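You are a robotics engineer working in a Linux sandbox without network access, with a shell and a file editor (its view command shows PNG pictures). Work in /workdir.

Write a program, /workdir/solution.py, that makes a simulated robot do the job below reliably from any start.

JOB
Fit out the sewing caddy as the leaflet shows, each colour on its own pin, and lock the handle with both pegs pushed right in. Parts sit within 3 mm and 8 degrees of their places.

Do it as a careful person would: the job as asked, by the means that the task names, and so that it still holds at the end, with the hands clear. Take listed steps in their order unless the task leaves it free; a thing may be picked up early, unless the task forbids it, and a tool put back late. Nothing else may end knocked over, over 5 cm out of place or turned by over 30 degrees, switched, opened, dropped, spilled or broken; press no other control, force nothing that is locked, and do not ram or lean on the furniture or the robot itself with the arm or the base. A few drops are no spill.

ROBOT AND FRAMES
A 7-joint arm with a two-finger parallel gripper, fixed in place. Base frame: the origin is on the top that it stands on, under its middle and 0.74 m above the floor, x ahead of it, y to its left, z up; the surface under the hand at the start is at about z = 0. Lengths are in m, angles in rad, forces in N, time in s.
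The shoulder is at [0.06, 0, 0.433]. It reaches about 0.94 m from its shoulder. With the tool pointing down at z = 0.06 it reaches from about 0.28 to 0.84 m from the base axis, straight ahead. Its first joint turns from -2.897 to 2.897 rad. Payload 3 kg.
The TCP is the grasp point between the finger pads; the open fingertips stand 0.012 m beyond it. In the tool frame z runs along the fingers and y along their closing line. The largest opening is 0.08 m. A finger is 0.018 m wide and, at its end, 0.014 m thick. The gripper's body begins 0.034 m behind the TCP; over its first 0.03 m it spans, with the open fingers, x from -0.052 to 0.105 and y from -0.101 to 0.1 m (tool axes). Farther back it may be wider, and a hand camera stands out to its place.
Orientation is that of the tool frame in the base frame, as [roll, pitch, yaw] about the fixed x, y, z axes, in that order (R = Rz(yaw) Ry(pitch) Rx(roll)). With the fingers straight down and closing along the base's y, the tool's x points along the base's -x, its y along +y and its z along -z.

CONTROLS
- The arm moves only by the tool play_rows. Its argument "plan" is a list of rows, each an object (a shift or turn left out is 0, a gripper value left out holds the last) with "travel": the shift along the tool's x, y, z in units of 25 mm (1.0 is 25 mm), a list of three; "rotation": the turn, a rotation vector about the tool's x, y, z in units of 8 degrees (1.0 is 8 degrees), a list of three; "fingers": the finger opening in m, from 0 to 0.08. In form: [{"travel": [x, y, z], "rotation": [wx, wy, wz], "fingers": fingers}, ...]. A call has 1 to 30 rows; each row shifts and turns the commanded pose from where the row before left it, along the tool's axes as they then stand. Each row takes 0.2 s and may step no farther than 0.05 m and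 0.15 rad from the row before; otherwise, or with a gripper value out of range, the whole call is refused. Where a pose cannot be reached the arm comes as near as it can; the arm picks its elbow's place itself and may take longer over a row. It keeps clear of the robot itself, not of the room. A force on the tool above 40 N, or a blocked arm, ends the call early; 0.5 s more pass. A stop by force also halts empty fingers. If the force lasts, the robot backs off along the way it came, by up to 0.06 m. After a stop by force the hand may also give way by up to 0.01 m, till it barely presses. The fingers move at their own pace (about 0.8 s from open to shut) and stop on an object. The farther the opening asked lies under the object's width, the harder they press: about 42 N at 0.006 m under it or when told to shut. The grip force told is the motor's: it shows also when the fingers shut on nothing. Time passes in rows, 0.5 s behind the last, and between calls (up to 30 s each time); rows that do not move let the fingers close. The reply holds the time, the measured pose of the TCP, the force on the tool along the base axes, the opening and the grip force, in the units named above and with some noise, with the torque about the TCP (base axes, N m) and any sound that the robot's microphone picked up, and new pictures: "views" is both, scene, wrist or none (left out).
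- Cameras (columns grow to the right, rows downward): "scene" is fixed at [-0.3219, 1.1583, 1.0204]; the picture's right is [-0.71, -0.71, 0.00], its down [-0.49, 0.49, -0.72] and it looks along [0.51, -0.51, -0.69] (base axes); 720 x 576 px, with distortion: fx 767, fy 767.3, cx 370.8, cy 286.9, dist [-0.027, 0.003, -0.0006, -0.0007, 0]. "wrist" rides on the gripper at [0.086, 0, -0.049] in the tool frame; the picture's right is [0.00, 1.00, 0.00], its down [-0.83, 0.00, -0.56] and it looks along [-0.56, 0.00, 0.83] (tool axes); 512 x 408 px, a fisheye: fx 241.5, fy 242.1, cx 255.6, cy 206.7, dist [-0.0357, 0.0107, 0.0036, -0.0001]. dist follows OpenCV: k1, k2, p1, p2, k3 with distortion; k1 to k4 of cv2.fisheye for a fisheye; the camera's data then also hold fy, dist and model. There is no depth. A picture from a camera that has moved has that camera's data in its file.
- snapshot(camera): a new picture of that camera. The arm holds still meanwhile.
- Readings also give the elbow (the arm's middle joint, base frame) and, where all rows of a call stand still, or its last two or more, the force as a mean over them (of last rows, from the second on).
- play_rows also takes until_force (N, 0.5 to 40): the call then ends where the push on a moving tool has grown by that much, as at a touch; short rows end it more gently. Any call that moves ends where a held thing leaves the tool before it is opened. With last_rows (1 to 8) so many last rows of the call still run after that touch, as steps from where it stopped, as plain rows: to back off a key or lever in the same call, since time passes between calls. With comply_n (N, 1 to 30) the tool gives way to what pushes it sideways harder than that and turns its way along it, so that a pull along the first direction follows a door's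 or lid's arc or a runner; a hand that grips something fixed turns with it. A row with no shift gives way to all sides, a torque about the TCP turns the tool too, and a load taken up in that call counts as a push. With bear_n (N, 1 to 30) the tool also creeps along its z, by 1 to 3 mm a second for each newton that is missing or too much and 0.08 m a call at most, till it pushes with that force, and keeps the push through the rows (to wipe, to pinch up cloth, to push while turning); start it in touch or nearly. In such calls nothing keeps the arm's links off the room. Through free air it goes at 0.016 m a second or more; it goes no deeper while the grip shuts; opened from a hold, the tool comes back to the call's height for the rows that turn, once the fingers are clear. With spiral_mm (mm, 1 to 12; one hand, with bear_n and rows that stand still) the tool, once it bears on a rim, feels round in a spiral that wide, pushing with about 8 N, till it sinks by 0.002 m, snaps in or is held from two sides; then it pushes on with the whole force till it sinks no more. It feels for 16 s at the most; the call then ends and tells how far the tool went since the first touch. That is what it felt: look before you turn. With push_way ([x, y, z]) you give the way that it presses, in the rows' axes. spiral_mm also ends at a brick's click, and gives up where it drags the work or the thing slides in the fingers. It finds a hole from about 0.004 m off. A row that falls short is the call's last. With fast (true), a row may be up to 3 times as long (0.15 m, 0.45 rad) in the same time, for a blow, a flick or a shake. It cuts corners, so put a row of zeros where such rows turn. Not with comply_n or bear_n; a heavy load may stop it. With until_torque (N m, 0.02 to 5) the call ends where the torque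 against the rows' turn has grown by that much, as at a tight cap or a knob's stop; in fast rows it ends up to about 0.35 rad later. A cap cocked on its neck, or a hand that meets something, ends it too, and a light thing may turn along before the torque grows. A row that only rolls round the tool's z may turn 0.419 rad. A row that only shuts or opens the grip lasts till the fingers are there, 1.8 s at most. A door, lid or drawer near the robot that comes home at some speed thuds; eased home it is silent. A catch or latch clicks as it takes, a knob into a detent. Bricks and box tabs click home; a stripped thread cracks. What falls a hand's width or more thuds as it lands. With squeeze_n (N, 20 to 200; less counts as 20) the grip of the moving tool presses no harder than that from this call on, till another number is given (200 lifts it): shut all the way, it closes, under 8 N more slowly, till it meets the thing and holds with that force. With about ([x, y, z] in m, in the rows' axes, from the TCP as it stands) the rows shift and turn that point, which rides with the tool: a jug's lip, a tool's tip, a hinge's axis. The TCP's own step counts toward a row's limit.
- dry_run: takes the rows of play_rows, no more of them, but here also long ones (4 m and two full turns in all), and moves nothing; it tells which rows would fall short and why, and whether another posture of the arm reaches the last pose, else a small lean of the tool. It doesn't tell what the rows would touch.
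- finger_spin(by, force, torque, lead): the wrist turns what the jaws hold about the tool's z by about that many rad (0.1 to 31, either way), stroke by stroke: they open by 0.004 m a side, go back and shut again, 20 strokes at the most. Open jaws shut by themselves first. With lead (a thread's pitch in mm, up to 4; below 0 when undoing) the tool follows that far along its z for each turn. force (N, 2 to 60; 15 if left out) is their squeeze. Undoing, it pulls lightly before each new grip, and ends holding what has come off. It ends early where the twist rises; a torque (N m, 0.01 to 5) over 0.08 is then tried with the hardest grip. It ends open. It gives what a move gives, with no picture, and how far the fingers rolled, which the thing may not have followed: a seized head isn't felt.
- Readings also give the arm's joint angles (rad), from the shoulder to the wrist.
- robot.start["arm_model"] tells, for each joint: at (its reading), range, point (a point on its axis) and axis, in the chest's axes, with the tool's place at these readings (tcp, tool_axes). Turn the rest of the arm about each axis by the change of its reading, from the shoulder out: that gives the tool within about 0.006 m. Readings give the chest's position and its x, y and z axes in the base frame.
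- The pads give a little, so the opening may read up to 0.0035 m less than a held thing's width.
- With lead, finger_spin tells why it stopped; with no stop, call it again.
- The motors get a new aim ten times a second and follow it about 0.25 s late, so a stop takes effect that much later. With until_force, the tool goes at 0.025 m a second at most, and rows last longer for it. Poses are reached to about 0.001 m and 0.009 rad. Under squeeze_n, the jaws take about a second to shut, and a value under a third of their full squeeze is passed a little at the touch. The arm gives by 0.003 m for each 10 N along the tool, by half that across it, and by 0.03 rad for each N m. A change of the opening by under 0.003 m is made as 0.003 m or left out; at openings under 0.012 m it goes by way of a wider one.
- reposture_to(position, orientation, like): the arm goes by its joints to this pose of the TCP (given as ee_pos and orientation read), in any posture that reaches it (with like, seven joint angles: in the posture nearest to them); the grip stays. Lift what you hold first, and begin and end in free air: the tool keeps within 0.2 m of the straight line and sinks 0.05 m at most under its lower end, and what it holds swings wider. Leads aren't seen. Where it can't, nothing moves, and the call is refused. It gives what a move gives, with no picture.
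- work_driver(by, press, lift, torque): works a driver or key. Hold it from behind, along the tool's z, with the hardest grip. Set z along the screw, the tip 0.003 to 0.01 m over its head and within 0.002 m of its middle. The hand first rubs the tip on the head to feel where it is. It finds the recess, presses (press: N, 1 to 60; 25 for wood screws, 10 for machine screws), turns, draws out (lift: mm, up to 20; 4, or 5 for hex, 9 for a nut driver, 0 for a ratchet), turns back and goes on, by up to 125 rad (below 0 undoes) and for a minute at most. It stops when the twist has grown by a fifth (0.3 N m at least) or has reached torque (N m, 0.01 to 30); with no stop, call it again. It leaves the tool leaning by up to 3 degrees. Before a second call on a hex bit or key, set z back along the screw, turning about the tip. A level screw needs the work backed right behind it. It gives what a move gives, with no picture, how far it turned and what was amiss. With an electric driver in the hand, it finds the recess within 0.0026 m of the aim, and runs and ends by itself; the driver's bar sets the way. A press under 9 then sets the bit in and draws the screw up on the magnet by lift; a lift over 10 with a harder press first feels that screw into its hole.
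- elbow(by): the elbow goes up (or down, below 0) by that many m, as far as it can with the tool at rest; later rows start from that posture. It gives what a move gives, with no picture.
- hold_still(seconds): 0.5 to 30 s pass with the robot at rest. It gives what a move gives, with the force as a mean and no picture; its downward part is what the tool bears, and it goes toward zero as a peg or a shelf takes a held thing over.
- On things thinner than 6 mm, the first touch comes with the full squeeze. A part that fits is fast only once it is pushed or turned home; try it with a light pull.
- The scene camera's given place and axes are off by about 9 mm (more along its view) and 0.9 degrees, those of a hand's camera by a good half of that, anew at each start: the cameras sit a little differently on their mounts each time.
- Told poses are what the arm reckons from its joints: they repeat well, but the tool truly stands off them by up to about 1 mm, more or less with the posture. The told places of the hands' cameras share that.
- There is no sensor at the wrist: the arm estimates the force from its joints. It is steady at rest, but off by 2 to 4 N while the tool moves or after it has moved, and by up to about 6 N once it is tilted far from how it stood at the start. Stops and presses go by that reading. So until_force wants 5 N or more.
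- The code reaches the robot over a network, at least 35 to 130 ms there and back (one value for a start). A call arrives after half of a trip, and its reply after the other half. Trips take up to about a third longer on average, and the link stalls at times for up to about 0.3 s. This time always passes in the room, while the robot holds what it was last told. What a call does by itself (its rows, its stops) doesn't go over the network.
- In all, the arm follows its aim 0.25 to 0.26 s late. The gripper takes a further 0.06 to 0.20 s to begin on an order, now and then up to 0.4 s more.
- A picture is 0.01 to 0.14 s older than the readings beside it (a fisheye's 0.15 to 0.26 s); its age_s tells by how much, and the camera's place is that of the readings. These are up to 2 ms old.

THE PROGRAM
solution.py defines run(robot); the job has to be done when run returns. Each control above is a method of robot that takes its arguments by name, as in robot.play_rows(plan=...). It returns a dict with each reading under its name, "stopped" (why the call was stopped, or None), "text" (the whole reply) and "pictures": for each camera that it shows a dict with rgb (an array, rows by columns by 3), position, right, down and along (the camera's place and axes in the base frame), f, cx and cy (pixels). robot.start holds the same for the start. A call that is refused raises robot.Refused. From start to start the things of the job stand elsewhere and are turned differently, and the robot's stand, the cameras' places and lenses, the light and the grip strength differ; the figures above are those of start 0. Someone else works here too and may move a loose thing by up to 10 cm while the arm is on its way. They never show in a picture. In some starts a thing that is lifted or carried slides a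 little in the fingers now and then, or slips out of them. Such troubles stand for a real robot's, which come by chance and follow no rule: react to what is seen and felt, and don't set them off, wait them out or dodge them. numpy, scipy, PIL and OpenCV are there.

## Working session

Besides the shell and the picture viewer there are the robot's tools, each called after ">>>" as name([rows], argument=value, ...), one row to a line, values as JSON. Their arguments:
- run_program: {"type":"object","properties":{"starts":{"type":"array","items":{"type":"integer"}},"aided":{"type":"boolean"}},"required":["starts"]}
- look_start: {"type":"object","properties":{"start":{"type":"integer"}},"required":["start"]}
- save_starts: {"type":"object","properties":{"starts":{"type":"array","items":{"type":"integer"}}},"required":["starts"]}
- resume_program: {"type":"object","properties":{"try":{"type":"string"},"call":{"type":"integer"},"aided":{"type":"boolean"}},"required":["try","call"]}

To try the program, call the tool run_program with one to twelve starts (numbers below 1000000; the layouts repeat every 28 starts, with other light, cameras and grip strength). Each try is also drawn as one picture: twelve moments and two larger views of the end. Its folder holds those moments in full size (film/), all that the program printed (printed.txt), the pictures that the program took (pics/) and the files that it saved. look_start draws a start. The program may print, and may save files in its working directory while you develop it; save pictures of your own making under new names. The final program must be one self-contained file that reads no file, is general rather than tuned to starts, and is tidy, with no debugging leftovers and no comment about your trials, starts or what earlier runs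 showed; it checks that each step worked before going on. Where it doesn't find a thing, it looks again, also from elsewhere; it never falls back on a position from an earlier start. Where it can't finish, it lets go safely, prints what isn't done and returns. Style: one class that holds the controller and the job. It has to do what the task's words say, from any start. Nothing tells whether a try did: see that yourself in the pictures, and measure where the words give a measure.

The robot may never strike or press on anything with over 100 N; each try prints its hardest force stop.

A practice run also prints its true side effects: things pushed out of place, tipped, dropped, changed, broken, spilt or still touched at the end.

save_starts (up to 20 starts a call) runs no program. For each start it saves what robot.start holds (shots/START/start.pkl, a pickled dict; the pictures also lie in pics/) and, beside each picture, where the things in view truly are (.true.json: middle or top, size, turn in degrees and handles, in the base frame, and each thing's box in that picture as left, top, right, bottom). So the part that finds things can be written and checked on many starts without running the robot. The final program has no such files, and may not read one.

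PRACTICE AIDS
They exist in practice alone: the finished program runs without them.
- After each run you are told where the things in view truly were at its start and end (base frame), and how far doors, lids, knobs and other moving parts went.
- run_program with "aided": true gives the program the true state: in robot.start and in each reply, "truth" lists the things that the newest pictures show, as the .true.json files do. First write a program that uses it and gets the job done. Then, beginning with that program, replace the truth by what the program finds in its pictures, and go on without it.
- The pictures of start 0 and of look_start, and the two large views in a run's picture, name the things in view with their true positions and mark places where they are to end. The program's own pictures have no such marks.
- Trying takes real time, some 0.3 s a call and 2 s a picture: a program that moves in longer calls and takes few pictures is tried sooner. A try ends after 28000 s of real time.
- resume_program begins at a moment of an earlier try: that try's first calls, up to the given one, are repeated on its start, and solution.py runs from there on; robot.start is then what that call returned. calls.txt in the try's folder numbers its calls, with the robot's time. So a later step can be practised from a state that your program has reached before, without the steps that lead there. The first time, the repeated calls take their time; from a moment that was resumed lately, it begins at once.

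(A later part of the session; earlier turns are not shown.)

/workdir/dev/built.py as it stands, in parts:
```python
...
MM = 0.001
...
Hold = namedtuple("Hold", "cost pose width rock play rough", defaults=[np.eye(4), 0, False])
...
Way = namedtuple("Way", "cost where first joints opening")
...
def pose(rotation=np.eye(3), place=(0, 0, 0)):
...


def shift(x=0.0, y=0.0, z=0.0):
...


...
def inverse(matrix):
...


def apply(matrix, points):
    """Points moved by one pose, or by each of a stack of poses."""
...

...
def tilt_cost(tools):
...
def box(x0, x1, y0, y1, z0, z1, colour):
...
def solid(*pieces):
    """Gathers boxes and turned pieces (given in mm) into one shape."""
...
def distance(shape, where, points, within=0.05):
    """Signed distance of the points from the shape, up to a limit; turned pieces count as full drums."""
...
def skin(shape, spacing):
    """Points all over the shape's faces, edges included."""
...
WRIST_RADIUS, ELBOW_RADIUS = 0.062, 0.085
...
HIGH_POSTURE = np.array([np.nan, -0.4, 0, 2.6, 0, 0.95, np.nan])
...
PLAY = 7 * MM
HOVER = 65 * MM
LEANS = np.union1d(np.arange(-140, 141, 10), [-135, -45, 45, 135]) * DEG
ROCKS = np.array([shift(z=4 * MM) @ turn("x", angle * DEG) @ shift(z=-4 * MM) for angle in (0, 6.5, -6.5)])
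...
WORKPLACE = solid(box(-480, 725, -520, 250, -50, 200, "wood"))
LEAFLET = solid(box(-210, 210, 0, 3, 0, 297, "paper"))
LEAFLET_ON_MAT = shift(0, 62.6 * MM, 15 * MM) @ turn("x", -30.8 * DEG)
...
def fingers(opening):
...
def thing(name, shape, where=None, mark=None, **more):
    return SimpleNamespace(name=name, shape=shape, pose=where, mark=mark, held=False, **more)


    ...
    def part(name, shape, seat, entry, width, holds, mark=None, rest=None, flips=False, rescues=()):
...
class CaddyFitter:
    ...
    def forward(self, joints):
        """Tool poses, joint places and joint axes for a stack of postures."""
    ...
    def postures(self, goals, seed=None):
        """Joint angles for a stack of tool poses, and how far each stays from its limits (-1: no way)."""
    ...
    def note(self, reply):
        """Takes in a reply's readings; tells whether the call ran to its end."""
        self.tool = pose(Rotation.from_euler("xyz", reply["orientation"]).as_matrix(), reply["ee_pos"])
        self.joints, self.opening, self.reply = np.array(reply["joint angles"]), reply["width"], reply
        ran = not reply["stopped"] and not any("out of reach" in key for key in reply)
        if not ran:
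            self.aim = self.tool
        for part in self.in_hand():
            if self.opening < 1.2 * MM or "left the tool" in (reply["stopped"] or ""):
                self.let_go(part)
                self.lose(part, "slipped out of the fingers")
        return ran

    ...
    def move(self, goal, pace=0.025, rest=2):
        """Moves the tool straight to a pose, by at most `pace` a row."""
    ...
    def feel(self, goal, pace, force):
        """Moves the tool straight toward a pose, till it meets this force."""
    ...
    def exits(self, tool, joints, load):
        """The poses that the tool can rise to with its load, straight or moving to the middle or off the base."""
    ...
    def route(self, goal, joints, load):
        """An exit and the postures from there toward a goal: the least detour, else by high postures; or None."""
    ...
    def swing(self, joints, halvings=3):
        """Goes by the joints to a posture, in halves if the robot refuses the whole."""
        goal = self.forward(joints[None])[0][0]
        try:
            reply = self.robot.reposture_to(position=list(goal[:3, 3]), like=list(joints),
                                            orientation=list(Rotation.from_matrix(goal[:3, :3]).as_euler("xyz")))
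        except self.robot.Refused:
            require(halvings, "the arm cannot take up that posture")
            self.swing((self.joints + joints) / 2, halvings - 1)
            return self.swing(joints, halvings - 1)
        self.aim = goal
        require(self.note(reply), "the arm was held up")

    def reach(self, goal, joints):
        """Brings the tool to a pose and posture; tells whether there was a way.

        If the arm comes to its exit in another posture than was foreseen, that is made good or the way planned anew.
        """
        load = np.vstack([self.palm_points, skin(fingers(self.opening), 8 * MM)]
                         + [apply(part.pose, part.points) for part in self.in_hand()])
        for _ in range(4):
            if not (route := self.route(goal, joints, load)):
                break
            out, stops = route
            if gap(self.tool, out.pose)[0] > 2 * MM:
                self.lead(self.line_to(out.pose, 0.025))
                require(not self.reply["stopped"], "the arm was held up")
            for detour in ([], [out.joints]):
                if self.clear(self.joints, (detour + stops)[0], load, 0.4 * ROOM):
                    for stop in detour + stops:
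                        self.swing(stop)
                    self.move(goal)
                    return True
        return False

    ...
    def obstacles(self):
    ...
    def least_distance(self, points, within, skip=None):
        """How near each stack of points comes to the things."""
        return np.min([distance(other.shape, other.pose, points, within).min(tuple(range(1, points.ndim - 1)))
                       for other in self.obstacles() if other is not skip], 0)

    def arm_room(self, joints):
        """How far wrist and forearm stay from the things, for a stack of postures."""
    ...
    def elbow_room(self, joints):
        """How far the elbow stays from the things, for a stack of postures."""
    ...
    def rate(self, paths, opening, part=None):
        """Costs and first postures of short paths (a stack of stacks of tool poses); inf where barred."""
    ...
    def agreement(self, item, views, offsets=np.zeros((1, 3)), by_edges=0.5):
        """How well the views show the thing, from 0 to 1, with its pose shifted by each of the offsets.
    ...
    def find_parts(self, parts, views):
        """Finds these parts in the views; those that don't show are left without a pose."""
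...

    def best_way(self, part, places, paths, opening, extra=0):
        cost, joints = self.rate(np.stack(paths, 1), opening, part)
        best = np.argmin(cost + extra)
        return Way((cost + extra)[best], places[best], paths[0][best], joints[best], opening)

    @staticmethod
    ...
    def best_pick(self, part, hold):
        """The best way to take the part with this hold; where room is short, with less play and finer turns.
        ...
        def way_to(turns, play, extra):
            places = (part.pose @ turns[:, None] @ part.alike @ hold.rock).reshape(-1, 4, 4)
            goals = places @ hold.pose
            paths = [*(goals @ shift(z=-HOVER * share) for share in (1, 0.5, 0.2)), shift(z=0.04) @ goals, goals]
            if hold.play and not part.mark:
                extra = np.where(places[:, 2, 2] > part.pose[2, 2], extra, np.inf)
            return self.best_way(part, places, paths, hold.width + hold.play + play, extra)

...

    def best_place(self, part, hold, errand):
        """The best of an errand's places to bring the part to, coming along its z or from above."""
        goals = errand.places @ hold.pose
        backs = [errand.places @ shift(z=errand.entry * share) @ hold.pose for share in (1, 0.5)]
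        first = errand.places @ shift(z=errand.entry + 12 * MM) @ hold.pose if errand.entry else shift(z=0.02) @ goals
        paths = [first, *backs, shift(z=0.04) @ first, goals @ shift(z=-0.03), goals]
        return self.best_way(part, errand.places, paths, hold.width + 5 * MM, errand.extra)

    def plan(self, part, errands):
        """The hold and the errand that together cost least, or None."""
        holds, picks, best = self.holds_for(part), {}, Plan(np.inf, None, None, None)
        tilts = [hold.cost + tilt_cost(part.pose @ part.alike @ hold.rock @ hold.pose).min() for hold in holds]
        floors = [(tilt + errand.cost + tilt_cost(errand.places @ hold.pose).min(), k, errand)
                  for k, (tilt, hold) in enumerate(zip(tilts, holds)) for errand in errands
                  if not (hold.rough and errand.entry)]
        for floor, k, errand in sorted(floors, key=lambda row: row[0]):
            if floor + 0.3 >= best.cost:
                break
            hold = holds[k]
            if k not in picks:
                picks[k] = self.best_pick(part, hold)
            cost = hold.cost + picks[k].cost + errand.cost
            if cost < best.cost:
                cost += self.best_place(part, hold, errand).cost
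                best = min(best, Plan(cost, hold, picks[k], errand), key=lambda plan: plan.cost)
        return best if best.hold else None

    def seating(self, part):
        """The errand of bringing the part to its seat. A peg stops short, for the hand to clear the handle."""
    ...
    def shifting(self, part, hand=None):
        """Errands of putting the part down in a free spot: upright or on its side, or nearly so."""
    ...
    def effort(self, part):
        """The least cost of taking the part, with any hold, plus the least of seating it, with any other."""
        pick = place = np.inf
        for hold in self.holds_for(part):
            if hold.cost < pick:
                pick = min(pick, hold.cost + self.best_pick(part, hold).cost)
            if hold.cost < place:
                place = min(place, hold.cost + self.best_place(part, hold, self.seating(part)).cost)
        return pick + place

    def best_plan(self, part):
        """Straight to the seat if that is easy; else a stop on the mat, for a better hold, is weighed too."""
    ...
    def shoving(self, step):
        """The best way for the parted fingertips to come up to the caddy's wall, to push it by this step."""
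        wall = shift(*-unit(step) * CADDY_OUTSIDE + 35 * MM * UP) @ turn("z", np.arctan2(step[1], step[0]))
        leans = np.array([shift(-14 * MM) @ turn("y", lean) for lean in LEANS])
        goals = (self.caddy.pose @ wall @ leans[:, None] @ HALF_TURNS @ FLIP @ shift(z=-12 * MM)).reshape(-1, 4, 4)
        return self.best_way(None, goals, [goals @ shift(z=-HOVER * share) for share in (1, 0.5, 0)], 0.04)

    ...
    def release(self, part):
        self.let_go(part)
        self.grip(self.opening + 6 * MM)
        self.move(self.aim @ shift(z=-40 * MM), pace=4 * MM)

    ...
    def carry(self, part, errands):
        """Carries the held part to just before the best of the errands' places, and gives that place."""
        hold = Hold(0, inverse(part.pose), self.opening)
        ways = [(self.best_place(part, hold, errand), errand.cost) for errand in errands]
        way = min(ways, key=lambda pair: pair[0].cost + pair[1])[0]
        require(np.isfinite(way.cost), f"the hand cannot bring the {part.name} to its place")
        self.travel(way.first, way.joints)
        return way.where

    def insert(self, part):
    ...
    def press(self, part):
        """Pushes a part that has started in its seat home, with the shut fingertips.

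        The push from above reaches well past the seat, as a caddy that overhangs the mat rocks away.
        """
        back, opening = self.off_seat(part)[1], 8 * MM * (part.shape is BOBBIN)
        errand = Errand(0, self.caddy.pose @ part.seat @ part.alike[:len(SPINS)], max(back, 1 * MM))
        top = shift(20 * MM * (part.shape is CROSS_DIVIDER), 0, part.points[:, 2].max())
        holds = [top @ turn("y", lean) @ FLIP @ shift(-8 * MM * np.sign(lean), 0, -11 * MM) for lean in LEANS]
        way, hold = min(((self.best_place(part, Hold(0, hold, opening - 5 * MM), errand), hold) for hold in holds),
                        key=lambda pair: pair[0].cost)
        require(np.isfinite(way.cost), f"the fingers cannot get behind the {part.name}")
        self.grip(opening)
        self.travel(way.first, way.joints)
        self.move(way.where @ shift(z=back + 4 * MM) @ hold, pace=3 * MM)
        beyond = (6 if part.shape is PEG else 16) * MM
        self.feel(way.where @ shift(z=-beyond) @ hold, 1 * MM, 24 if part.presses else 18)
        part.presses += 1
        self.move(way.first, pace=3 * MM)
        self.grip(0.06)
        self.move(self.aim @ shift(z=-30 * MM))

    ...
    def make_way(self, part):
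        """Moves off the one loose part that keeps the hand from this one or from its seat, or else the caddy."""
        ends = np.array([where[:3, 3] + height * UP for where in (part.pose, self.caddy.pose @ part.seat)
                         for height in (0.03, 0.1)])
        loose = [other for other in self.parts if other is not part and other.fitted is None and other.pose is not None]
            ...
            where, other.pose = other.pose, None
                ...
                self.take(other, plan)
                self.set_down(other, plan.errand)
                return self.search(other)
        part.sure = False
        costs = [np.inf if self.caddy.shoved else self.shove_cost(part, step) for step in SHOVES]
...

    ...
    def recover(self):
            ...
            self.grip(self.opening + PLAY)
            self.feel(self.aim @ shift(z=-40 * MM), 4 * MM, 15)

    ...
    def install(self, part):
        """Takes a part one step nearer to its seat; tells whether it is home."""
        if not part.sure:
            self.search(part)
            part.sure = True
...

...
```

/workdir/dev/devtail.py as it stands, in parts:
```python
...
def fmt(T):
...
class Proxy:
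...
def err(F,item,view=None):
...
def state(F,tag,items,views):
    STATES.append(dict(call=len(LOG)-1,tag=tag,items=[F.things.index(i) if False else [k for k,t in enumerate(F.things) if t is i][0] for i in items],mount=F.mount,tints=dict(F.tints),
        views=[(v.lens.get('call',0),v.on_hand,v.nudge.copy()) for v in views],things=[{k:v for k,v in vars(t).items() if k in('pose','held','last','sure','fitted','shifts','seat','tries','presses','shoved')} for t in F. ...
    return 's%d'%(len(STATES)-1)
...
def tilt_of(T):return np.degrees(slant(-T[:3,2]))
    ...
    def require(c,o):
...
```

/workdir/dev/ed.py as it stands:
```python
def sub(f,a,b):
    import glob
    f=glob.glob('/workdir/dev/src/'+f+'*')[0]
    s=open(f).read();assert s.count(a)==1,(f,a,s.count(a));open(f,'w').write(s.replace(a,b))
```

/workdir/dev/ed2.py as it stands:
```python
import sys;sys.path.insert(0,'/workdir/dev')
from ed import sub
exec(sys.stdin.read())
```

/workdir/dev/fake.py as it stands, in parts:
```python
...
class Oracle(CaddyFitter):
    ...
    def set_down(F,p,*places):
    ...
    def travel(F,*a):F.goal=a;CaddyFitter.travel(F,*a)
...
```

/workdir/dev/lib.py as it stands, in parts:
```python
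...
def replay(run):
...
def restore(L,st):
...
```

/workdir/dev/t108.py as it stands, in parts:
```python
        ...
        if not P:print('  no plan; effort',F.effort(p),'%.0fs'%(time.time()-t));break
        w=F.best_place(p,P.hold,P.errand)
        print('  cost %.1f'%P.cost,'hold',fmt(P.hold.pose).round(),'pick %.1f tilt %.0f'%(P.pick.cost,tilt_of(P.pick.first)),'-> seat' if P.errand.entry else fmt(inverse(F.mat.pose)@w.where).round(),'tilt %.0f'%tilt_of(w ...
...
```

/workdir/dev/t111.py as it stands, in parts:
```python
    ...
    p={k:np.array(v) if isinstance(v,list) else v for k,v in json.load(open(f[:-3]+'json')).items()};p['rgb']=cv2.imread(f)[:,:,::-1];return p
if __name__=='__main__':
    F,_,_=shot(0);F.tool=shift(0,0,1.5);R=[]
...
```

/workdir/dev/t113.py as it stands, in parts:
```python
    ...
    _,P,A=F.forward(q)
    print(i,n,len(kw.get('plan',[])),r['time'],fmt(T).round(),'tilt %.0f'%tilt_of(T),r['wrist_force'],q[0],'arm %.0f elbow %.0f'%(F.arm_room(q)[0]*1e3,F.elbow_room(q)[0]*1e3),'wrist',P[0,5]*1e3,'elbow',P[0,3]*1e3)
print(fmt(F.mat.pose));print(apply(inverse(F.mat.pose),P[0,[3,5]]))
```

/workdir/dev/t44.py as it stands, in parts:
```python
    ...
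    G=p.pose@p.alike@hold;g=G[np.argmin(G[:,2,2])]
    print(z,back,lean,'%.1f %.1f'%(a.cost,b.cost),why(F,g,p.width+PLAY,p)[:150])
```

View /workdir/runs/041_start303/film.png

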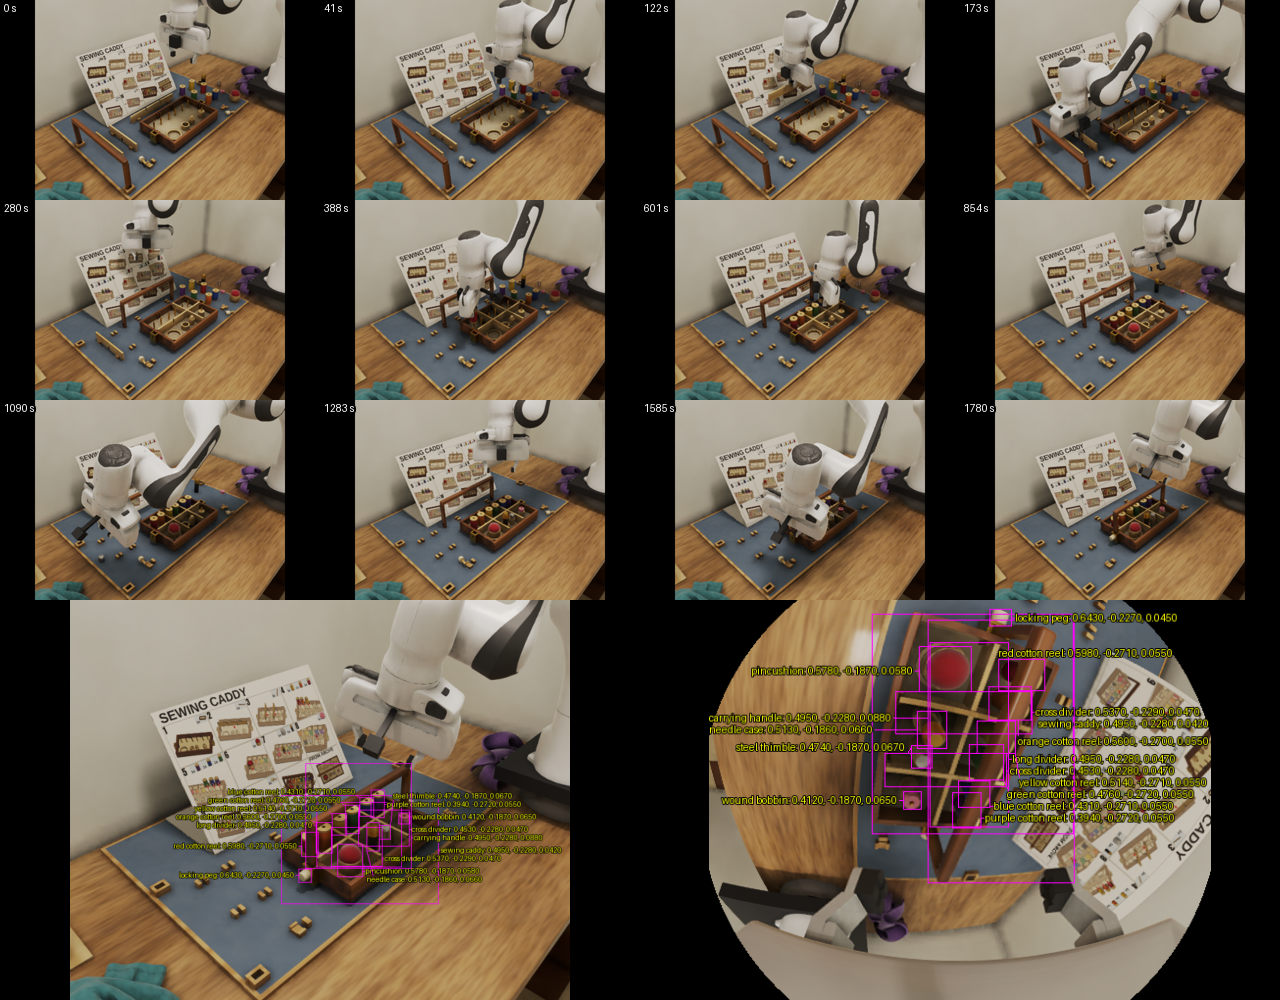

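```bash
cd /workdir/dev; python ed2.py <<'E'
sub('30_','''        """How far wrist and forearm stay from the things, for a stack of postures."""
        tools, places, axes = self.forward(joints)
        wrist, forearm = places[:, 5], places[:, 3] - places[:, 5]
        spine = [apply(tools, [(0, 0, -0.21)])[:, 0], wrist + 0.04 * axes[:, 5], wrist - 0.04 * axes[:, 5],
                 wrist + 0.25 * forearm, wrist + 0.5 * forearm]
''','''        """How far the wrist and the forearm, which bulges to one side, stay from the things, for a stack of postures."""
        tools, places, axes = self.forward(joints)
        wrist, forearm = places[:, 5], places[:, 3] - places[:, 5]
        spine = [wrist + share * forearm + aside * axes[:, 5] for share, aside in FOREARM]
        spine.append(apply(tools, [(0, 0, -0.21)])[:, 0])
''')
sub('15_','''WRIST_RADIUS, ELBOW_RADIUS = 0.062, 0.085
''','''WRIST_RADIUS, ELBOW_RADIUS = 0.062, 0.085
FOREARM = [(0, -0.04), (0, 0.02), (0, 0.078), (0.25, 0), (0.22, 0.06), (0.5, 0.01)]
''')
E
cat > t115.py <<'E'
from lib import *
def study(run,k,setdown=False):
    L,S=replay(run);F,V,(p,)=restore(L,S[k]);F.aim=F.tool
    hold=Hold(0,inverse(p.pose),F.opening)
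    errs=F.shifting(p) if setdown else [F.seating(p)]
    way=min([(F.best_place(p,hold,e),e.cost) for e in errs],key=lambda a:a[0].cost+a[1])[0]
    print(run,k,'now',fmt(F.tool).round(),F.joints,'\n goal',fmt(way.first).round(),way.joints,'cost',way.cost)
    load=np.vstack([F.palm_points,skin(fingers(F.opening),8*MM),apply(p.pose,p.points)])
    for nm,(t,j) in dict(out=(F.tool,F.joints),back=(way.first,way.joints)).items():
        E=F.exits(t,j,load);print(' ',nm,len(E),[(round(e.level,2),round(e.aside,2)) for e in E][:60:1])
        hi=lambda e:np.where(np.isnan(HIGH_POSTURE),e.joints,HIGH_POSTURE)
        for e in E[-1:]:
            sw=np.linspace(e.joints,hi(e),25);print('   to high: arm %.3f elbow %.3f load %.3f'%(F.arm_room(sw).min(),F.elbow_room(sw).min(),F.least_distance(apply(F.forward(sw)[0],load),.05).min()),e.joints)
    r=F.route(way.first,way.joints,load);print('  route',r and (r[0].level,r[0].aside,np.array([r[0].joints]+r[1])))
    for i in range(S[k]['call']+1,S[k]['call']+9):
        n,kw,r=L[i];print('   ',i,n,np.array(kw.get('like',[])),r.get('refused','')[:200] or np.array(r['joint angles']))
    return F,p,way,load
if __name__=='__main__':
    study('041_299',194);study('041_299',202)
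E
OMP_NUM_THREADS=1 python t115.py
```

```text
041_299 194 now [ 124.  323.   53. -180.    1. -137.] [ 1.42  0.58 -0.03  2.78 -0.02 -0.23  0.65] 
 goal [ 268.  314.   51. -150.    0.  -98.] [ 2.03  0.9  -0.61  2.68  0.24 -0.24 -0.05] cost 3.5487120120948648
  out 48 [(np.float64(0.09), np.float64(0.0)), (np.float64(0.09), np.float64(0.05)), (np.float64(0.09), np.float64(0.05)), (np.float64(0.09), np.float64(0.12)), (np.float64(0.12), np.float64(0.0)), (np.float64(0.12), np.float64(0.05)), (np.float64(0.12), np.float64(0.05)), (np.float64(0.12), np.float64(0.12)), (np.float64(0.15), np.float64(0.0)), (np.float64(0.15), np.float64(0.05)), (np.float64(0.15), np.float64(0.05)), (np.float64(0.15), np.float64(0.12)), (np.float64(0.15), np.float64(0.15)), (np.float64(0.18), np.float64(0.0)), (np.float64(0.18), np.float64(0.05)), (np.float64(0.18), np.float64(0.05)), (np.float64(0.18), np.float64(0.12)), (np.float64(0.18), np.float64(0.15)), (np.float64(0.21), np.float64(0.0)), (np.float64(0.21), np.float64(0.05)), (np.float64(0.21), np.float64(0.05)), (np.float64(0.21), np.float64(0.12)), (np.float64(0.21), np.float64(0.15)), (np.float64(0.24), np.float64(0.0)), (np.float64(0.24), np.float64(0.05)), (np.float64(0.24), np.float64(0.05)), (np.float64(0.24), np.float64(0.12)), (np.float64(0.24), np.float64(0.15)), (np.float64(0.27), np.float64(0.0)), (np.float64(0.27), np.float64(0.05)), (np.float64(0.27), np.float64(0.05)), (np.float64(0.27), np.float64(0.12)), (np.float64(0.27), np.float64(0.15)), (np.float64(0.3), np.float64(0.0)), (np.float64(0.3), np.float64(0.05)), (np.float64(0.3), np.float64(0.05)), (np.float64(0.3), np.float64(0.12)), (np.float64(0.3), np.float64(0.15)), (np.float64(0.33), np.float64(0.0)), (np.float64(0.33), np.float64(0.05)), (np.float64(0.33), np.float64(0.05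)), (np.float64(0.33), np.float64(0.12)), (np.float64(0.33), np.float64(0.15)), (np.float64(0.36), np.float64(0.0)), (np.float64(0.36), np.float64(0.05)), (np.float64(0.36), np.float64(0.05)), (np.float64(0.36), np.float64(0.12)), (np.float64(0.36), np.float64(0.15))]
   to high: arm 0.058 elbow 0.035 load 0.050 [ 1.29 -0.13 -0.    2.42 -0.02  0.84  0.54]
  back 5 [(np.float64(0.09), np.float64(0.0)), (np.float64(0.12), np.float64(0.0)), (np.float64(0.15), np.float64(0.0)), (np.float64(0.18), np.float64(0.0)), (np.float64(0.21), np.float64(0.0))]
   to high: arm 0.038 elbow 0.035 load 0.044 [ 2.76  0.56 -1.39  2.88  0.2   0.13 -0.22]
  route (np.float64(0.18), np.float64(0.05), array([[ 1.35,  0.1 , -0.02,  2.8 , -0.05,  0.23,  0.62],
       [ 2.55,  0.58, -1.19,  2.86,  0.13,  0.04, -0.13]]))
    506 play_rows [] [ 1.38  0.1  -0.04  2.79 -0.03  0.23  0.61]
    507 reposture_to [ 2.55  0.58 -1.19  2.86  0.13  0.04 -0.13] it found no way there; nothing moved
    508 reposture_to [ 1.97  0.34 -0.62  2.83  0.05  0.14  0.24] [ 1.96  0.34 -0.62  2.83  0.02  0.13  0.27]
    509 reposture_to [ 2.55  0.58 -1.19  2.86  0.13  0.04 -0.13] it found no way there; nothing moved
    510 reposture_to [ 2.26  0.46 -0.9   2.85  0.07  0.09  0.07] [ 2.25  0.45 -0.91  2.85  0.06  0.08  0.07]
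    511 reposture_to [ 2.55  0.58 -1.19  2.86  0.13  0.04 -0.13] it found no way there; nothing moved
    512 reposture_to [ 2.4   0.52 -1.05  2.86  0.1   0.06 -0.03] it found no way there; nothing moved
    513 reposture_to [ 0.64  0.47 -0.    2.63 -0.    0.04 -3.03] [ 0.63  0.47  0.    2.63 -0.02  0.04 -3.01]
041_299 202 now [ 388.  244.   63.  180.  -12. -150.] [0.6  0.57 0.03 2.46 0.01 0.31 0.09] 
 goal [ 276.  309.   53. -150.   -9.   77.] [-0.35  1.03  0.76  2.49 -0.86  0.36 -3.39] cost 1.3521615974916656
  out 46 [(np.float64(0.09), np.float64(0.0)), (np.float64(0.09), np.float64(0.05)), (np.float64(0.09), np.float64(0.05)), (np.float64(0.12), np.float64(0.0)), (np.float64(0.12), np.float64(0.05)), (np.float64(0.12), np.float64(0.05)), (np.float64(0.12), np.float64(0.12)), (np.float64(0.15), np.float64(0.0)), (np.float64(0.15), np.float64(0.05)), (np.float64(0.15), np.float64(0.05)), (np.float64(0.15), np.float64(0.12)), (np.float64(0.18), np.float64(0.0)), (np.float64(0.18), np.float64(0.05)), (np.float64(0.18), np.float64(0.05)), (np.float64(0.18), np.float64(0.12)), (np.float64(0.18), np.float64(0.15)), (np.float64(0.21), np.float64(0.0)), (np.float64(0.21), np.float64(0.05)), (np.float64(0.21), np.float64(0.05)), (np.float64(0.21), np.float64(0.12)), (np.float64(0.21), np.float64(0.15)), (np.float64(0.24), np.float64(0.0)), (np.float64(0.24), np.float64(0.05)), (np.float64(0.24), np.float64(0.05)), (np.float64(0.24), np.float64(0.12)), (np.float64(0.24), np.float64(0.15)), (np.float64(0.27), np.float64(0.0)), (np.float64(0.27), np.float64(0.05)), (np.float64(0.27), np.float64(0.05)), (np.float64(0.27), np.float64(0.12)), (np.float64(0.27), np.float64(0.15)), (np.float64(0.3), np.float64(0.0)), (np.float64(0.3), np.float64(0.05)), (np.float64(0.3), np.float64(0.05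)), (np.float64(0.3), np.float64(0.12)), (np.float64(0.3), np.float64(0.15)), (np.float64(0.33), np.float64(0.0)), (np.float64(0.33), np.float64(0.05)), (np.float64(0.33), np.float64(0.05)), (np.float64(0.33), np.float64(0.12)), (np.float64(0.33), np.float64(0.15)), (np.float64(0.36), np.float64(0.0)), (np.float64(0.36), np.float64(0.05)), (np.float64(0.36), np.float64(0.05)), (np.float64(0.36), np.float64(0.12)), (np.float64(0.36), np.float64(0.15))]
   to high: arm 0.058 elbow 0.035 load 0.050 [ 0.94 -0.12  0.01  2.37  0.1   1.08  0.37]
  back 10 [(np.float64(0.09), np.float64(0.0)), (np.float64(0.12), np.float64(0.0)), (np.float64(0.15), np.float64(0.0)), (np.float64(0.18), np.float64(0.0)), (np.float64(0.21), np.float64(0.0)), (np.float64(0.24), np.float64(0.0)), (np.float64(0.27), np.float64(0.0)), (np.float64(0.3), np.float64(0.0)), (np.float64(0.33), np.float64(0.0)), (np.float64(0.36), np.float64(0.0))]
   to high: arm -0.137 elbow -0.063 load -0.080 [-0.99  1.39  1.8   2.58 -0.79  1.28 -3.01]
  route None
    543 play_rows [] [0.59 0.48 0.04 2.49 0.01 0.37 0.09]
    544 reposture_to [ 1.02  0.47 -0.23  2.59 -0.09  0.22 -0.67] [ 0.99  0.47 -0.21  2.6  -0.13  0.21 -0.65]
    545 play_rows [] [ 0.97  0.61 -0.18  2.54 -0.12  0.13 -0.64]
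    546 play_rows [] [ 0.97  0.61 -0.18  2.54 -0.12  0.13 -0.64]
    547 play_rows [] [ 0.96  0.65 -0.18  2.52 -0.12  0.1  -0.64]
    548 play_rows [] [ 0.96  0.68 -0.17  2.5  -0.12  0.09 -0.63]
    549 play_rows [] [ 0.96  0.68 -0.17  2.5  -0.12  0.09 -0.63]
    550 play_rows [] [ 0.98  0.55 -0.19  2.55 -0.13  0.18 -0.63]
```

```bash
cd /workdir/dev; python ed2.py <<'E'
sub('30_','''        """Goes by the joints to a posture, in halves if the robot refuses the whole."""''','''        """Goes by the joints to a posture, in halves if the robot refuses the whole; tells whether it got there."""''')
sub('30_','''            require(halvings, "the arm cannot take up that posture")
            self.swing((self.joints + joints) / 2, halvings - 1)
            return self.swing(joints, halvings - 1)
        self.aim = goal
        require(self.note(reply), "the arm was held up")
''','''            return halvings > 0 and all(self.swing(stop, halvings - 1) for stop in ((self.joints + joints) / 2, joints))
        self.aim = goal
        require(self.note(reply), "the arm was held up")
        return True
''')
sub('30_','''                    for stop in detour + stops:
                        self.swing(stop)
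                    self.move(goal)
                    return True
''','''                    if arrived := all(self.swing(stop) for stop in detour + stops):
                        self.move(goal)
                    return arrived
''')
sub('30_','''        """How near each stack of points comes to the things."""
        return np.min([distance(other.shape, other.pose, points, within).min(tuple(range(1, points.ndim - 1)))
                       for other in self.obstacles() if other is not skip], 0)
''','''        """How near each stack of points comes to the things, less the berth that they are to be given."""
        stacked = tuple(range(1, points.ndim - 1))
        return np.min([distance(other.shape, other.pose, points, within + other.berth).min(stacked) - other.berth
                       for other in self.obstacles() if other is not skip], 0)
''')
sub('20_','mark=mark, held=False, **more)','mark=mark, held=False, berth=0, **more)')
sub('20_','LEAFLET = solid(box(-210, 210, 0, 3, 0, 297, "paper"))','LEAFLET = solid(box(-210, 210, 0, 3, 0, 297, "paper"), box(-210, 210, 3, 80, 0, 160, "paper"))')
sub('50_','''    def best_way(self, part, places, paths, opening, extra=0):
        cost, joints = self.rate(np.stack(paths, 1), opening, part)
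        best = np.argmin(cost + extra)
        return Way((cost + extra)[best], places[best], paths[0][best], joints[best], opening)
''','''    def ways(self, part, places, paths, opening, extra=0):
        """The best few of the hand's paths to these places, the cheapest first."""
        cost, joints = self.rate(np.stack(paths, 1), opening, part)
        cost = cost + extra
        return [Way(cost[k], places[k], paths[0][k], joints[k], opening) for k in np.argsort(cost)[:8]]
''')
sub('50_','return self.best_way(part, places, paths, hold.width + hold.play + play, extra)','return self.ways(part, places, paths, hold.width + hold.play + play, extra)[0]')
sub('50_','''    def best_place(self, part, hold, errand):
        """The best of an errand's places to bring the part to, coming along its z or from above."""''','''    def placings(self, part, hold, errand):
        """The best ways to bring the part to one of an errand's places, coming along its z or from above."""''')
sub('50_','''goals @ shift(z=-0.03), goals]
        return self.best_way(part,''','''goals @ shift(z=-RETREAT), goals]
        return self.ways(part,''')
sub('50_','cost += self.best_place(part, hold, errand).cost','cost += self.placings(part, hold, errand)[0].cost')
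sub('50_','self.best_place(part, hold, self.seating(part)).cost)','self.placings(part, hold, self.seating(part))[0].cost)')
sub('50_','return self.best_way(None, goals, [goals @ shift(z=-HOVER * share) for share in (1, 0.5, 0)], 0.04)','return self.ways(None, goals, [goals @ shift(z=-HOVER * share) for share in (1, 0.5, 0)], 0.04)[0]')
sub('60_','self.best_place(part, Hold(0, hold, opening - 5 * MM), errand), hold)','self.placings(part, Hold(0, hold, opening - 5 * MM), errand)[0], hold)')
sub('60_','self.move(self.aim @ shift(z=-40 * MM), pace=4 * MM)','self.move(self.aim @ shift(z=-RETREAT), pace=4 * MM)')
sub('70_','self.feel(self.aim @ shift(z=-40 * MM), 4 * MM, 15)','self.feel(self.aim @ shift(z=-RETREAT), 4 * MM, 15)')
sub('15_','HOVER = 65 * MM\n','HOVER, RETREAT, BERTH = 65 * MM, 40 * MM, 10 * MM\n')
sub('60_','''        """Carries the held part to just before the best of the errands' places, and gives that place."""
        hold = Hold(0, inverse(part.pose), self.opening)
        ways = [(self.best_place(part, hold, errand), errand.cost) for errand in errands]
        way = min(ways, key=lambda pair: pair[0].cost + pair[1])[0]
        require(np.isfinite(way.cost), f"the hand cannot bring the {part.name} to its place")
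        self.travel(way.first, way.joints)
        return way.where
''','''        """Carries the held part to just before the best of the errands' places that the arm gets to; gives that."""
        hold = Hold(0, inverse(part.pose), self.opening)
        ways = [(way.cost + errand.cost, way) for errand in errands for way in self.placings(part, hold, errand)]
        for cost, way in sorted(ways, key=lambda pair: pair[0])[:16]:
            if np.isfinite(cost) and self.reach(way.first, way.joints):
                return way.where
        raise RuntimeError(f"the hand cannot bring the {part.name} to its place")
''')
sub('70_','''                self.set_down(other, plan.errand)
''','''                self.set_down(other, plan.errand)
                other.berth = BERTH
''')
sub('70_','''        """Takes a part one step nearer to its seat; tells whether it is home."""
''','''        """Takes a part one step nearer to its seat; tells whether it is home."""
        part.berth = 0
''')
E
sed -i "s/'presses','shoved')/'presses','shoved','berth')/" devtail.py; grep -ln "best_place\|best_way" *.py | tr '\n' ' '; cat fake.py
```

```text
built.py e1.py e2.py e5.py t107.py t108.py t11.py t115.py t13.py t44.py t45.py t55.py t64.py t69.py t71.py t74.py t97.py t98.py x_cap.py """kinematic stand-in with oracle vision, to test planning: python fake.py "starts" [seed] [-v]"""
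from lib import *
class Refused(Exception):pass
def world(n,seed=0):
    F,T,st=shot(n);M=mat_from_truth(T);rng=np.random.default_rng(seed*1000+n);W={}
    c=[t for t in T if t['name']=='sewing caddy'][0];C=caddy_truth(T)
    for t in T:
        if t['name']=='sewing caddy':continue
        ks=[k for k,p in enumerate(F.parts) if p.name==NAMES[t['name']] and k not in W];k=ks[0]
        if t['name']=='cross divider':k=1 if apply(inverse(M),t['centre'])[0]>-.245 else 2
        p=F.parts[k];y=t['yaw']*DEG
        if t['name']=='locking peg':R=along((np.cos(y),np.sin(y),0.155 if t['centre'][2]<.024 else -0.0),(0,0,0))
        elif t['tilt']>3:R=turn('z',y+np.pi/2*(1 if seed%2 else -1) if t['tilt']>60 and seed<2 else rng.uniform(0,6.3))@turn('y',t['tilt']*DEG)
        else:R=turn('z',y)
        W[k]=shift(*t['centre'])@R@shift(*-p.shape.middle)
        if t['name']=='locking peg':W[k]=shift(z=0.001)@W[k]
    T2=shot(int(rng.integers(28)))[1];M2=mat_from_truth(T2);t=[t for t in T2 if 'peg' in t['name']][0]
    c=apply(inverse(M2),t['centre'])*(-1,1,1);y=np.pi-(t['yaw']*DEG-np.arctan2(M2[1,0],M2[0,0]))
    if c[2]<.024:c[1]-=0.02*(c[1]<-.23)
    W[15]=M@shift(*c)@along((np.cos(y),np.sin(y),0.155*(c[2]<.024)),(0,0,.001))@shift(*-PEG.middle)
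    if os.path.exists(f'/workdir/dev/worlds/{n}.pkl'):
        _,P=pickle.load(open(f'/workdir/dev/worlds/{n}.pkl','rb'))
        for k,p in enumerate(F.parts):
            if P[k] is not None and p.mark and (k>13 or abs(W[k][2,2])<.99 and gap(shift(*apply(M@P[k],p.shape.middle)),shift(*apply(W[k],p.shape.middle)))[0]<.015):W[k]=M@P[k]
    return st,M,C,W
class Fake:
    Refused=Refused
    def __init__(s,st):
        s.start=st;s.K=offline(st);s.T=s.K.tool;s.j=s.K.joints;s.w=st['width'];s.t=0;s.n=0;s.looks=0;s.hits={}
    def reply(s):
        j,m=s.K.postures(s.T[None],s.j[None]);s.j=j[0];s.n+=1
        r={'orientation':list(Rotation.from_matrix(s.T[:3,:3]).as_euler('xyz')),'ee_pos':list(s.T[:3,3]),'joint angles':list(s.j),'width':s.w,'stopped':None,'time':s.t,'wrist_force':[0,0,0],'gripper_force':0,'pictures':{}}
        if m[0]<0:r['out of reach']=1;s.hits['reach '+s.F.doing]=0
        return r
    def clash(s):
        F=s.F
        if F.doing=='shove':return
        for nm,pts in (('palm',F.palm_points),('tips',skin(fingers(s.w),5*MM)),*[('load',apply(p.pose,p.points)) for p in F.in_hand()]):
            for o in F.obstacles():
                if nm=='tips' and o is F.active:continue
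                if nm=='load' and (o in (F.caddy,F.rests,F.mat,F.table) or o.name in('long divider','handle') and 'insert' in F.doing):continue
                d=distance(o.shape,o.pose,apply(s.T,pts),.01).min()
                if d<-.0005:k='%s:%s/%s'%(F.doing,nm,o.name);s.hits[k]=min(s.hits.get(k,0),round(float(d)*1e3,1))
    def play_rows(s,plan,views=None,until_force=None):
        assert 1<=len(plan)<=30
        for k,r in enumerate(plan):
            t=np.array(r.get('travel',[0,0,0]))*.025;w=np.array(r.get('rotation',[0,0,0]))*8*DEG;assert norm(t)<=.05 and norm(w)<=.15
            s.T=s.T@twist(np.r_[t,w]);s.t+=.2
            if 'fingers' in r:s.w=r['fingers'] if r['fingers']>0 else s.F.width*(s.F.doing.endswith('take'));s.t+=.8
            if k%3==0 or k==len(plan)-1:s.clash()
        s.t+=.5;return s.reply()
    def reposture_to(s,position,orientation,like):
        s.T=pose(Rotation.from_euler('xyz',orientation).as_matrix(),position);s.j=np.array(like);s.t+=2.5;return s.reply()
class Oracle(CaddyFitter):
    doing='survey';active=None;verbose=False
    def look(F):F.lead([F.aim]*2);F.robot.looks+=1;return None
    def survey(F):
        _,M,C,W=F.world;F.set_mat(M)
        for p in F.parts:p.pose=None if p.mark else M@p.rest
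        F.notes.append('tour %d'%len(F.tour()));F.caddy.pose=C
        for k,p in enumerate(F.parts):p.pose=p.last=W[k];p.sure=abs(p.pose[2,2])>.99 and p.shape is not THIMBLE and p.shape is not PEG
        F.pair_pegs();return True
    def find_parts(F,parts,views):
        for p in parts:
            if len(views)<3:F.notes.append('%s %d views'%(p.name,len(views)))
            if p.pose is None:p.pose=p.last
    def track(F,*a):return .6
    def check_caddy(F,*a):pass
    def check_seat(F,p):F.look()
    def fit_seated(F,*a):return .6
    def find_caddy(F,*a):return True
    def shove_cost(F,p,step):
        c=CaddyFitter.shove_cost(F,p,step);F.notes.append('%s %.1f/%.1f'%((step[:2]*1e3).round(),F.shoving(step).cost,c));return c
    def shove(F,step):F.step=step;F.doing='shove';CaddyFitter.shove(F,step)
    def press(F,p):
        F.doing=p.name+' press';CaddyFitter.press(F,p);p.pose=F.caddy.pose@p.seat
    def take(F,p,plan):
        F.active=p;F.doing=p.name+' take';F.width=plan.hold.width;rest=plan.cost-plan.hold.cost-plan.pick.cost-plan.errand.cost
        if F.verbose or plan.cost>7:F.notes.append('%s %.0f+%.1f(t%.0f)+%.1f+e%.0f'%(p.name,plan.hold.cost,plan.pick.cost,tilt_of(plan.pick.first),rest,plan.errand.cost))
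        CaddyFitter.take(F,p,plan)
    def insert(F,p):
        F.doing=p.name+' insert';CaddyFitter.insert(F,p)
    def set_down(F,p,*places):
        F.doing=p.name+' down';CaddyFitter.set_down(F,p,*places);a=slant(p.pose[:3,2])
        F.notes.append('DOWN %s t%.0f'%((apply(inverse(F.mat.pose)@p.pose,p.shape.middle)[:2]*1e3).round().astype(int),a/DEG))
        if a>95*DEG:p.pose=p.last=F.rested(p,unit(p.pose[:3,2]*(1,1,0)),apply(p.pose,(0,0,p.mark[1]*MM)))
        if 1*DEG<a<35*DEG:p.pose=p.last=F.rested(p,UP,apply(p.pose,(0,0,p.mark[1]*MM)))
    def recover(F):
        F.fails=getattr(F,'fails',0)+1
        if F.fails==1:pickle.dump((F.mat.pose,F.tool,F.joints,F.opening,[(t.pose,t.held) for t in F.things],getattr(F,'goal',None)),open('/tmp/fail%d.pkl'%F.n,'wb'))
        if F.fails>2:raise KeyboardInterrupt
        CaddyFitter.recover(F)
    def travel(F,*a):F.goal=a;CaddyFitter.travel(F,*a)
def failed(n):
    F=shot(n)[0];M,F.tool,F.joints,F.opening,W,goal=pickle.load(open('/tmp/fail%d.pkl'%n,'rb'));F.set_mat(M)
    for t,(p,h) in zip(F.things,W):t.pose,t.held=p,h
    return F,goal
def sim(n,seed=0,verbose=False):
    w=world(n,seed);R=Fake(w[0]);F=Oracle(R);R.F=F;F.world=w;F.n=n;F.notes=[];F.verbose=verbose;t0=time.time()
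    import io,contextlib;out=io.StringIO()
    with contextlib.redirect_stdout(out):
        try:F.run()
        except KeyboardInterrupt:pass
        except Exception:print(traceback.format_exc()[-600:])
    lines=out.getvalue().strip().split('\n');lines=list(dict.fromkeys(lines))
    print(n,'fitted',sum(p.fitted is not None for p in F.parts),'calls',R.n,'looks',R.looks,'t %.0f'%R.t,'cpu %.0f'%(time.time()-t0),'|','; '.join(n for n in F.notes if n!='tour 10')[:600],'|',R.hits or '','|',' / '.join(lines)[:700],flush=True)
    return F
if __name__=='__main__':
    for n in eval(sys.argv[1]):sim(n,int(sys.argv[2]) if len(sys.argv)>2 else 0,'-v' in sys.argv)
```

```bash
cd /workdir/dev; sed -i 's/F.best_place(p,P.hold,P.errand)/F.placings(p,P.hold,P.errand)[0]/' t107.py t108.py; cat > t116.py <<'E'
from lib import *
for run,k,down in (('041_299',194,0),('041_299',202,0),('041_300',210,1),('041_300',218,1)):
    L,S=replay(run);F,V,(p,)=restore(L,S[k]);F.aim=F.tool;hold=Hold(0,inverse(p.pose),F.opening)
    W=sorted([(w.cost+e.cost,w) for e in (F.shifting(p) if down else [F.seating(p)]) for w in F.placings(p,hold,e)],key=lambda a:a[0])[:16]
    load=np.vstack([F.palm_points,skin(fingers(F.opening),8*MM),apply(p.pose,p.points)]);print(run,k)
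    for c,w in W:
        if np.isfinite(c):t=time.time();r=F.route(w.first,w.joints,load);print('  %.1f'%c,w.joints,r and (round(r[0].level,2),len(r[1]),r[1][-1].round(1).tolist()),'%.1fs'%(time.time()-t))
L,S=replay('041_304');F,V,(p,)=restore(L,S[183]);p.last=F.parts[13].last=restore(L,S[178])[0].parts[13].pose;F.find_parts([p],V);print(err(F,p),F.agreement(p,V),F.best_plan(p) is not None)
E
OMP_NUM_THREADS=1 python t116.py
```

```text
041_299 194
  3.5 [ 2.03  0.9  -0.61  2.68  0.24 -0.24 -0.05] (np.float64(0.18), 1, [2.6, 0.6, -1.2, 2.9, 0.1, 0.0, -0.1]) 2.0s
  3.7 [ 0.86  0.61  0.02  2.41  0.84  0.59 -1.37] (np.float64(0.21), 1, [0.8, 0.1, -0.0, 2.6, 0.6, 0.9, -1.1]) 2.3s
041_299 202
  1.4 [-0.35  1.03  0.76  2.49 -0.86  0.36 -3.39] None 2.4s
041_300 210
  18.1 [-1.4   0.35  0.02  2.79  1.76  0.87 -0.01] None 11.3s
  18.2 [-1.54  0.35  0.01  2.8   1.62  0.87 -0.02] (np.float64(0.15), 3, [-1.5, -0.2, 0.0, 2.9, 1.3, 0.9, 0.6]) 10.2s
  18.6 [-1.55  0.34  0.01  2.85  1.65  0.87 -0.06] None 8.3s
  19.9 [-1.33  0.34  0.03  2.83  1.87  0.87 -0.04] None 7.7s
  20.3 [-1.32  0.33  0.04  2.87  1.91  0.88 -0.08] None 7.1s
  22.3 [-1.32  0.33  0.06  2.91  1.96  0.89 -0.13] None 6.2s
  22.7 [-1.26  0.35  0.03  2.81  1.93  0.87 -0.03] None 5.3s
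  23.5 [-0.77  1.12  0.36  1.71 -0.55 -0.42 -3.28] (np.float64(0.15), 3, [-0.8, 1.0, 0.6, 1.4, -0.4, 0.1, -3.5]) 13.6s
041_300 218
  27.1 [-1.67  0.45  0.    2.76  1.51  1.04 -3.21] (np.float64(0.33), 1, [-1.7, -0.4, 0.0, 2.9, 1.2, 1.2, -2.5]) 3.0s
  27.1 [-1.53  0.45  0.01  2.76  1.66  1.05 -3.21] None 6.2s
  27.5 [-1.67  0.44  0.    2.8   1.53  1.04 -3.26] (np.float64(0.3), 3, [-1.6, -0.2, 0.0, 2.9, 1.3, 1.1, -2.7]) 4.0s
  28.6 [-1.39  0.45  0.02  2.75  1.8   1.05 -3.2 ] None 3.9s
  28.9 [-1.46  0.44  0.02  2.8   1.76  1.05 -3.25] None 4.8s
  29.2 [-1.46  0.43  0.03  2.84  1.79  1.06 -3.3 ] None 4.4s
  31.5 [-1.42  0.43  0.01  2.88  1.82  1.08 -3.34] None 4.2s
  36.5 [-2.07  0.94  0.65  2.48 -0.08 -0.12  1.58] (np.float64(0.3), 1, [-1.9, 0.0, 0.7, 2.5, 0.8, 0.6, 1.2]) 3.4s
  36.5 [-0.76  0.58 -0.11  2.55 -0.76  0.49 -0.1 ] (np.float64(0.3), 1, [-0.8, -0.3, 0.0, 2.7, -0.4, 1.1, -0.5]) 2.9s
  36.5 [-0.28  0.59 -0.35  2.69 -0.32  0.33 -0.3 ] (np.float64(0.3), 1, [-0.6, -0.4, -0.0, 2.8, -0.4, 1.2, -0.4]) 2.7s
  36.5 [-2.19  0.92  0.66  2.51 -0.06 -0.09  1.48] (np.float64(0.3), 1, [-1.4, 0.2, 0.1, 2.3, 0.8, 0.7, 1.2]) 3.8s
err[  2.09  -0.04 -12.24] tilt 78/90 dyaw -0.1 [0.55] True
```

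```bash
cd /workdir/dev; cat > t117.py <<'E'
from lib import *
for run in ('041_298','041_299','041_300','041_302','041_303','041_304','041_305'):
    L,S=replay(run);out=[];n=0
    for s in S:
        if s['tag']=='track' and s['items'][0]>5:
            q=np.array(L[s['call']][2]['joint angles']);n+=1
            if abs(q[2])>.45:out.append('%d%s:%.1f'%(s['items'][0]-6,'h'*s['things'][s['items'][0]]['held'],q[2]))
    print(run,n,' '.join(dict.fromkeys(out)))
L,S=replay('041_299');F,V,(p,)=restore(L,S[200]);print(F.limits.T)
rows=[]
for h in p.holds:
    if tilt_cost(p.pose@p.alike@h.pose).min()<3:
        w=F.placings(p,h,F.seating(p))[0]
        if np.isfinite(w.cost):k=F.best_pick(p,h);rows.append((h.cost+w.cost+k.cost,h,w,k))
for c,h,w,k in sorted(rows,key=lambda r:r[0])[:14]:print('%.1f'%c,fmt(h.pose).round(),'%.1f %.1f'%(k.cost,w.cost),'tilt %.0f'%tilt_of(w.first),w.joints)
E
OMP_NUM_THREADS=1 python t117.py
```

```text
041_298 54 9h:0.7
041_299 68 2h:-0.5 10:0.5
041_300 68 10:-0.5 13:-1.0
041_302 54 
041_303 59 10h:-0.5 10:0.6 10h:-0.7
041_304 46 12:0.5
041_305 55 9h:-0.9 11h:0.9 14h:0.5
[[-2.86 -1.73 -2.86  0.47 -2.86 -0.58 -3.65]
 [ 2.86  1.73  2.86  3.04  2.86  3.12  2.08]]
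3.4 [  9.   0.  42. 180.  80.   0.] 0.5 1.4 tilt 31 [-0.35  1.03  0.76  2.49 -0.86  0.36 -3.39]
3.5 [  7.   0.  39. 180.  80.   0.] 1.5 1.6 tilt 31 [-0.33  1.03  0.75  2.48 -0.85  0.36 -3.39]
3.7 [  8.   0.  38. 180.  90.   0.] 0.5 2.8 tilt 30 [ 2.03  0.9  -0.6   2.68  0.24 -0.25 -3.2 ]
3.8 [ 10.   0.  40. 180.  90.   0.] 0.0 2.2 tilt 30 [ 2.04  0.89 -0.6   2.68  0.25 -0.25 -3.2 ]
4.3 [  7.   0.  42. 180.  80.   0.] 1.6 1.5 tilt 31 [-0.34  1.03  0.75  2.49 -0.86  0.36 -3.39]
4.5 [ -8.   0.  38. 180. -90.   0.] 0.5 3.6 tilt 30 [ 2.03  0.9  -0.6   2.68  0.24 -0.25 -0.06]
4.5 [  8.   0.  41. 180.  90.   0.] 0.5 2.8 tilt 30 [ 2.03  0.9  -0.6   2.68  0.26 -0.25 -3.21]
4.8 [-10.   0.  40. 180. -90.   0.] 0.0 3.1 tilt 30 [ 2.04  0.89 -0.6   2.68  0.24 -0.25 -0.06]
5.2 [ -7.   0.  39. 180. -80.   0.] 2.3 2.5 tilt 31 [ 0.74  0.6   0.12  2.45  1.13  0.52 -1.65]
5.3 [ -9.   0.  42. 180. -80.   0.] 1.5 2.2 tilt 31 [ 0.79  0.6   0.07  2.45  1.15  0.54 -1.66]
5.3 [ -8.   0.  41. 180. -90.   0.] 0.5 3.6 tilt 30 [ 2.03  0.9  -0.6   2.68  0.26 -0.25 -0.07]
6.0 [  5.   0.  38. 180.  90.   0.] 2.2 3.7 tilt 30 [ 2.02  0.9  -0.6   2.67  0.25 -0.25 -3.21]
6.4 [  9.   0.  43. 180.  70.   0.] 1.5 3.3 tilt 35 [-0.34  1.02  0.68  2.56 -0.74  0.11 -3.55]
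6.7 [  7.   0.  41. 180.  70.   0.] 3.0 3.3 tilt 35 [-0.33  1.02  0.68  2.55 -0.74  0.1  -3.55]
```

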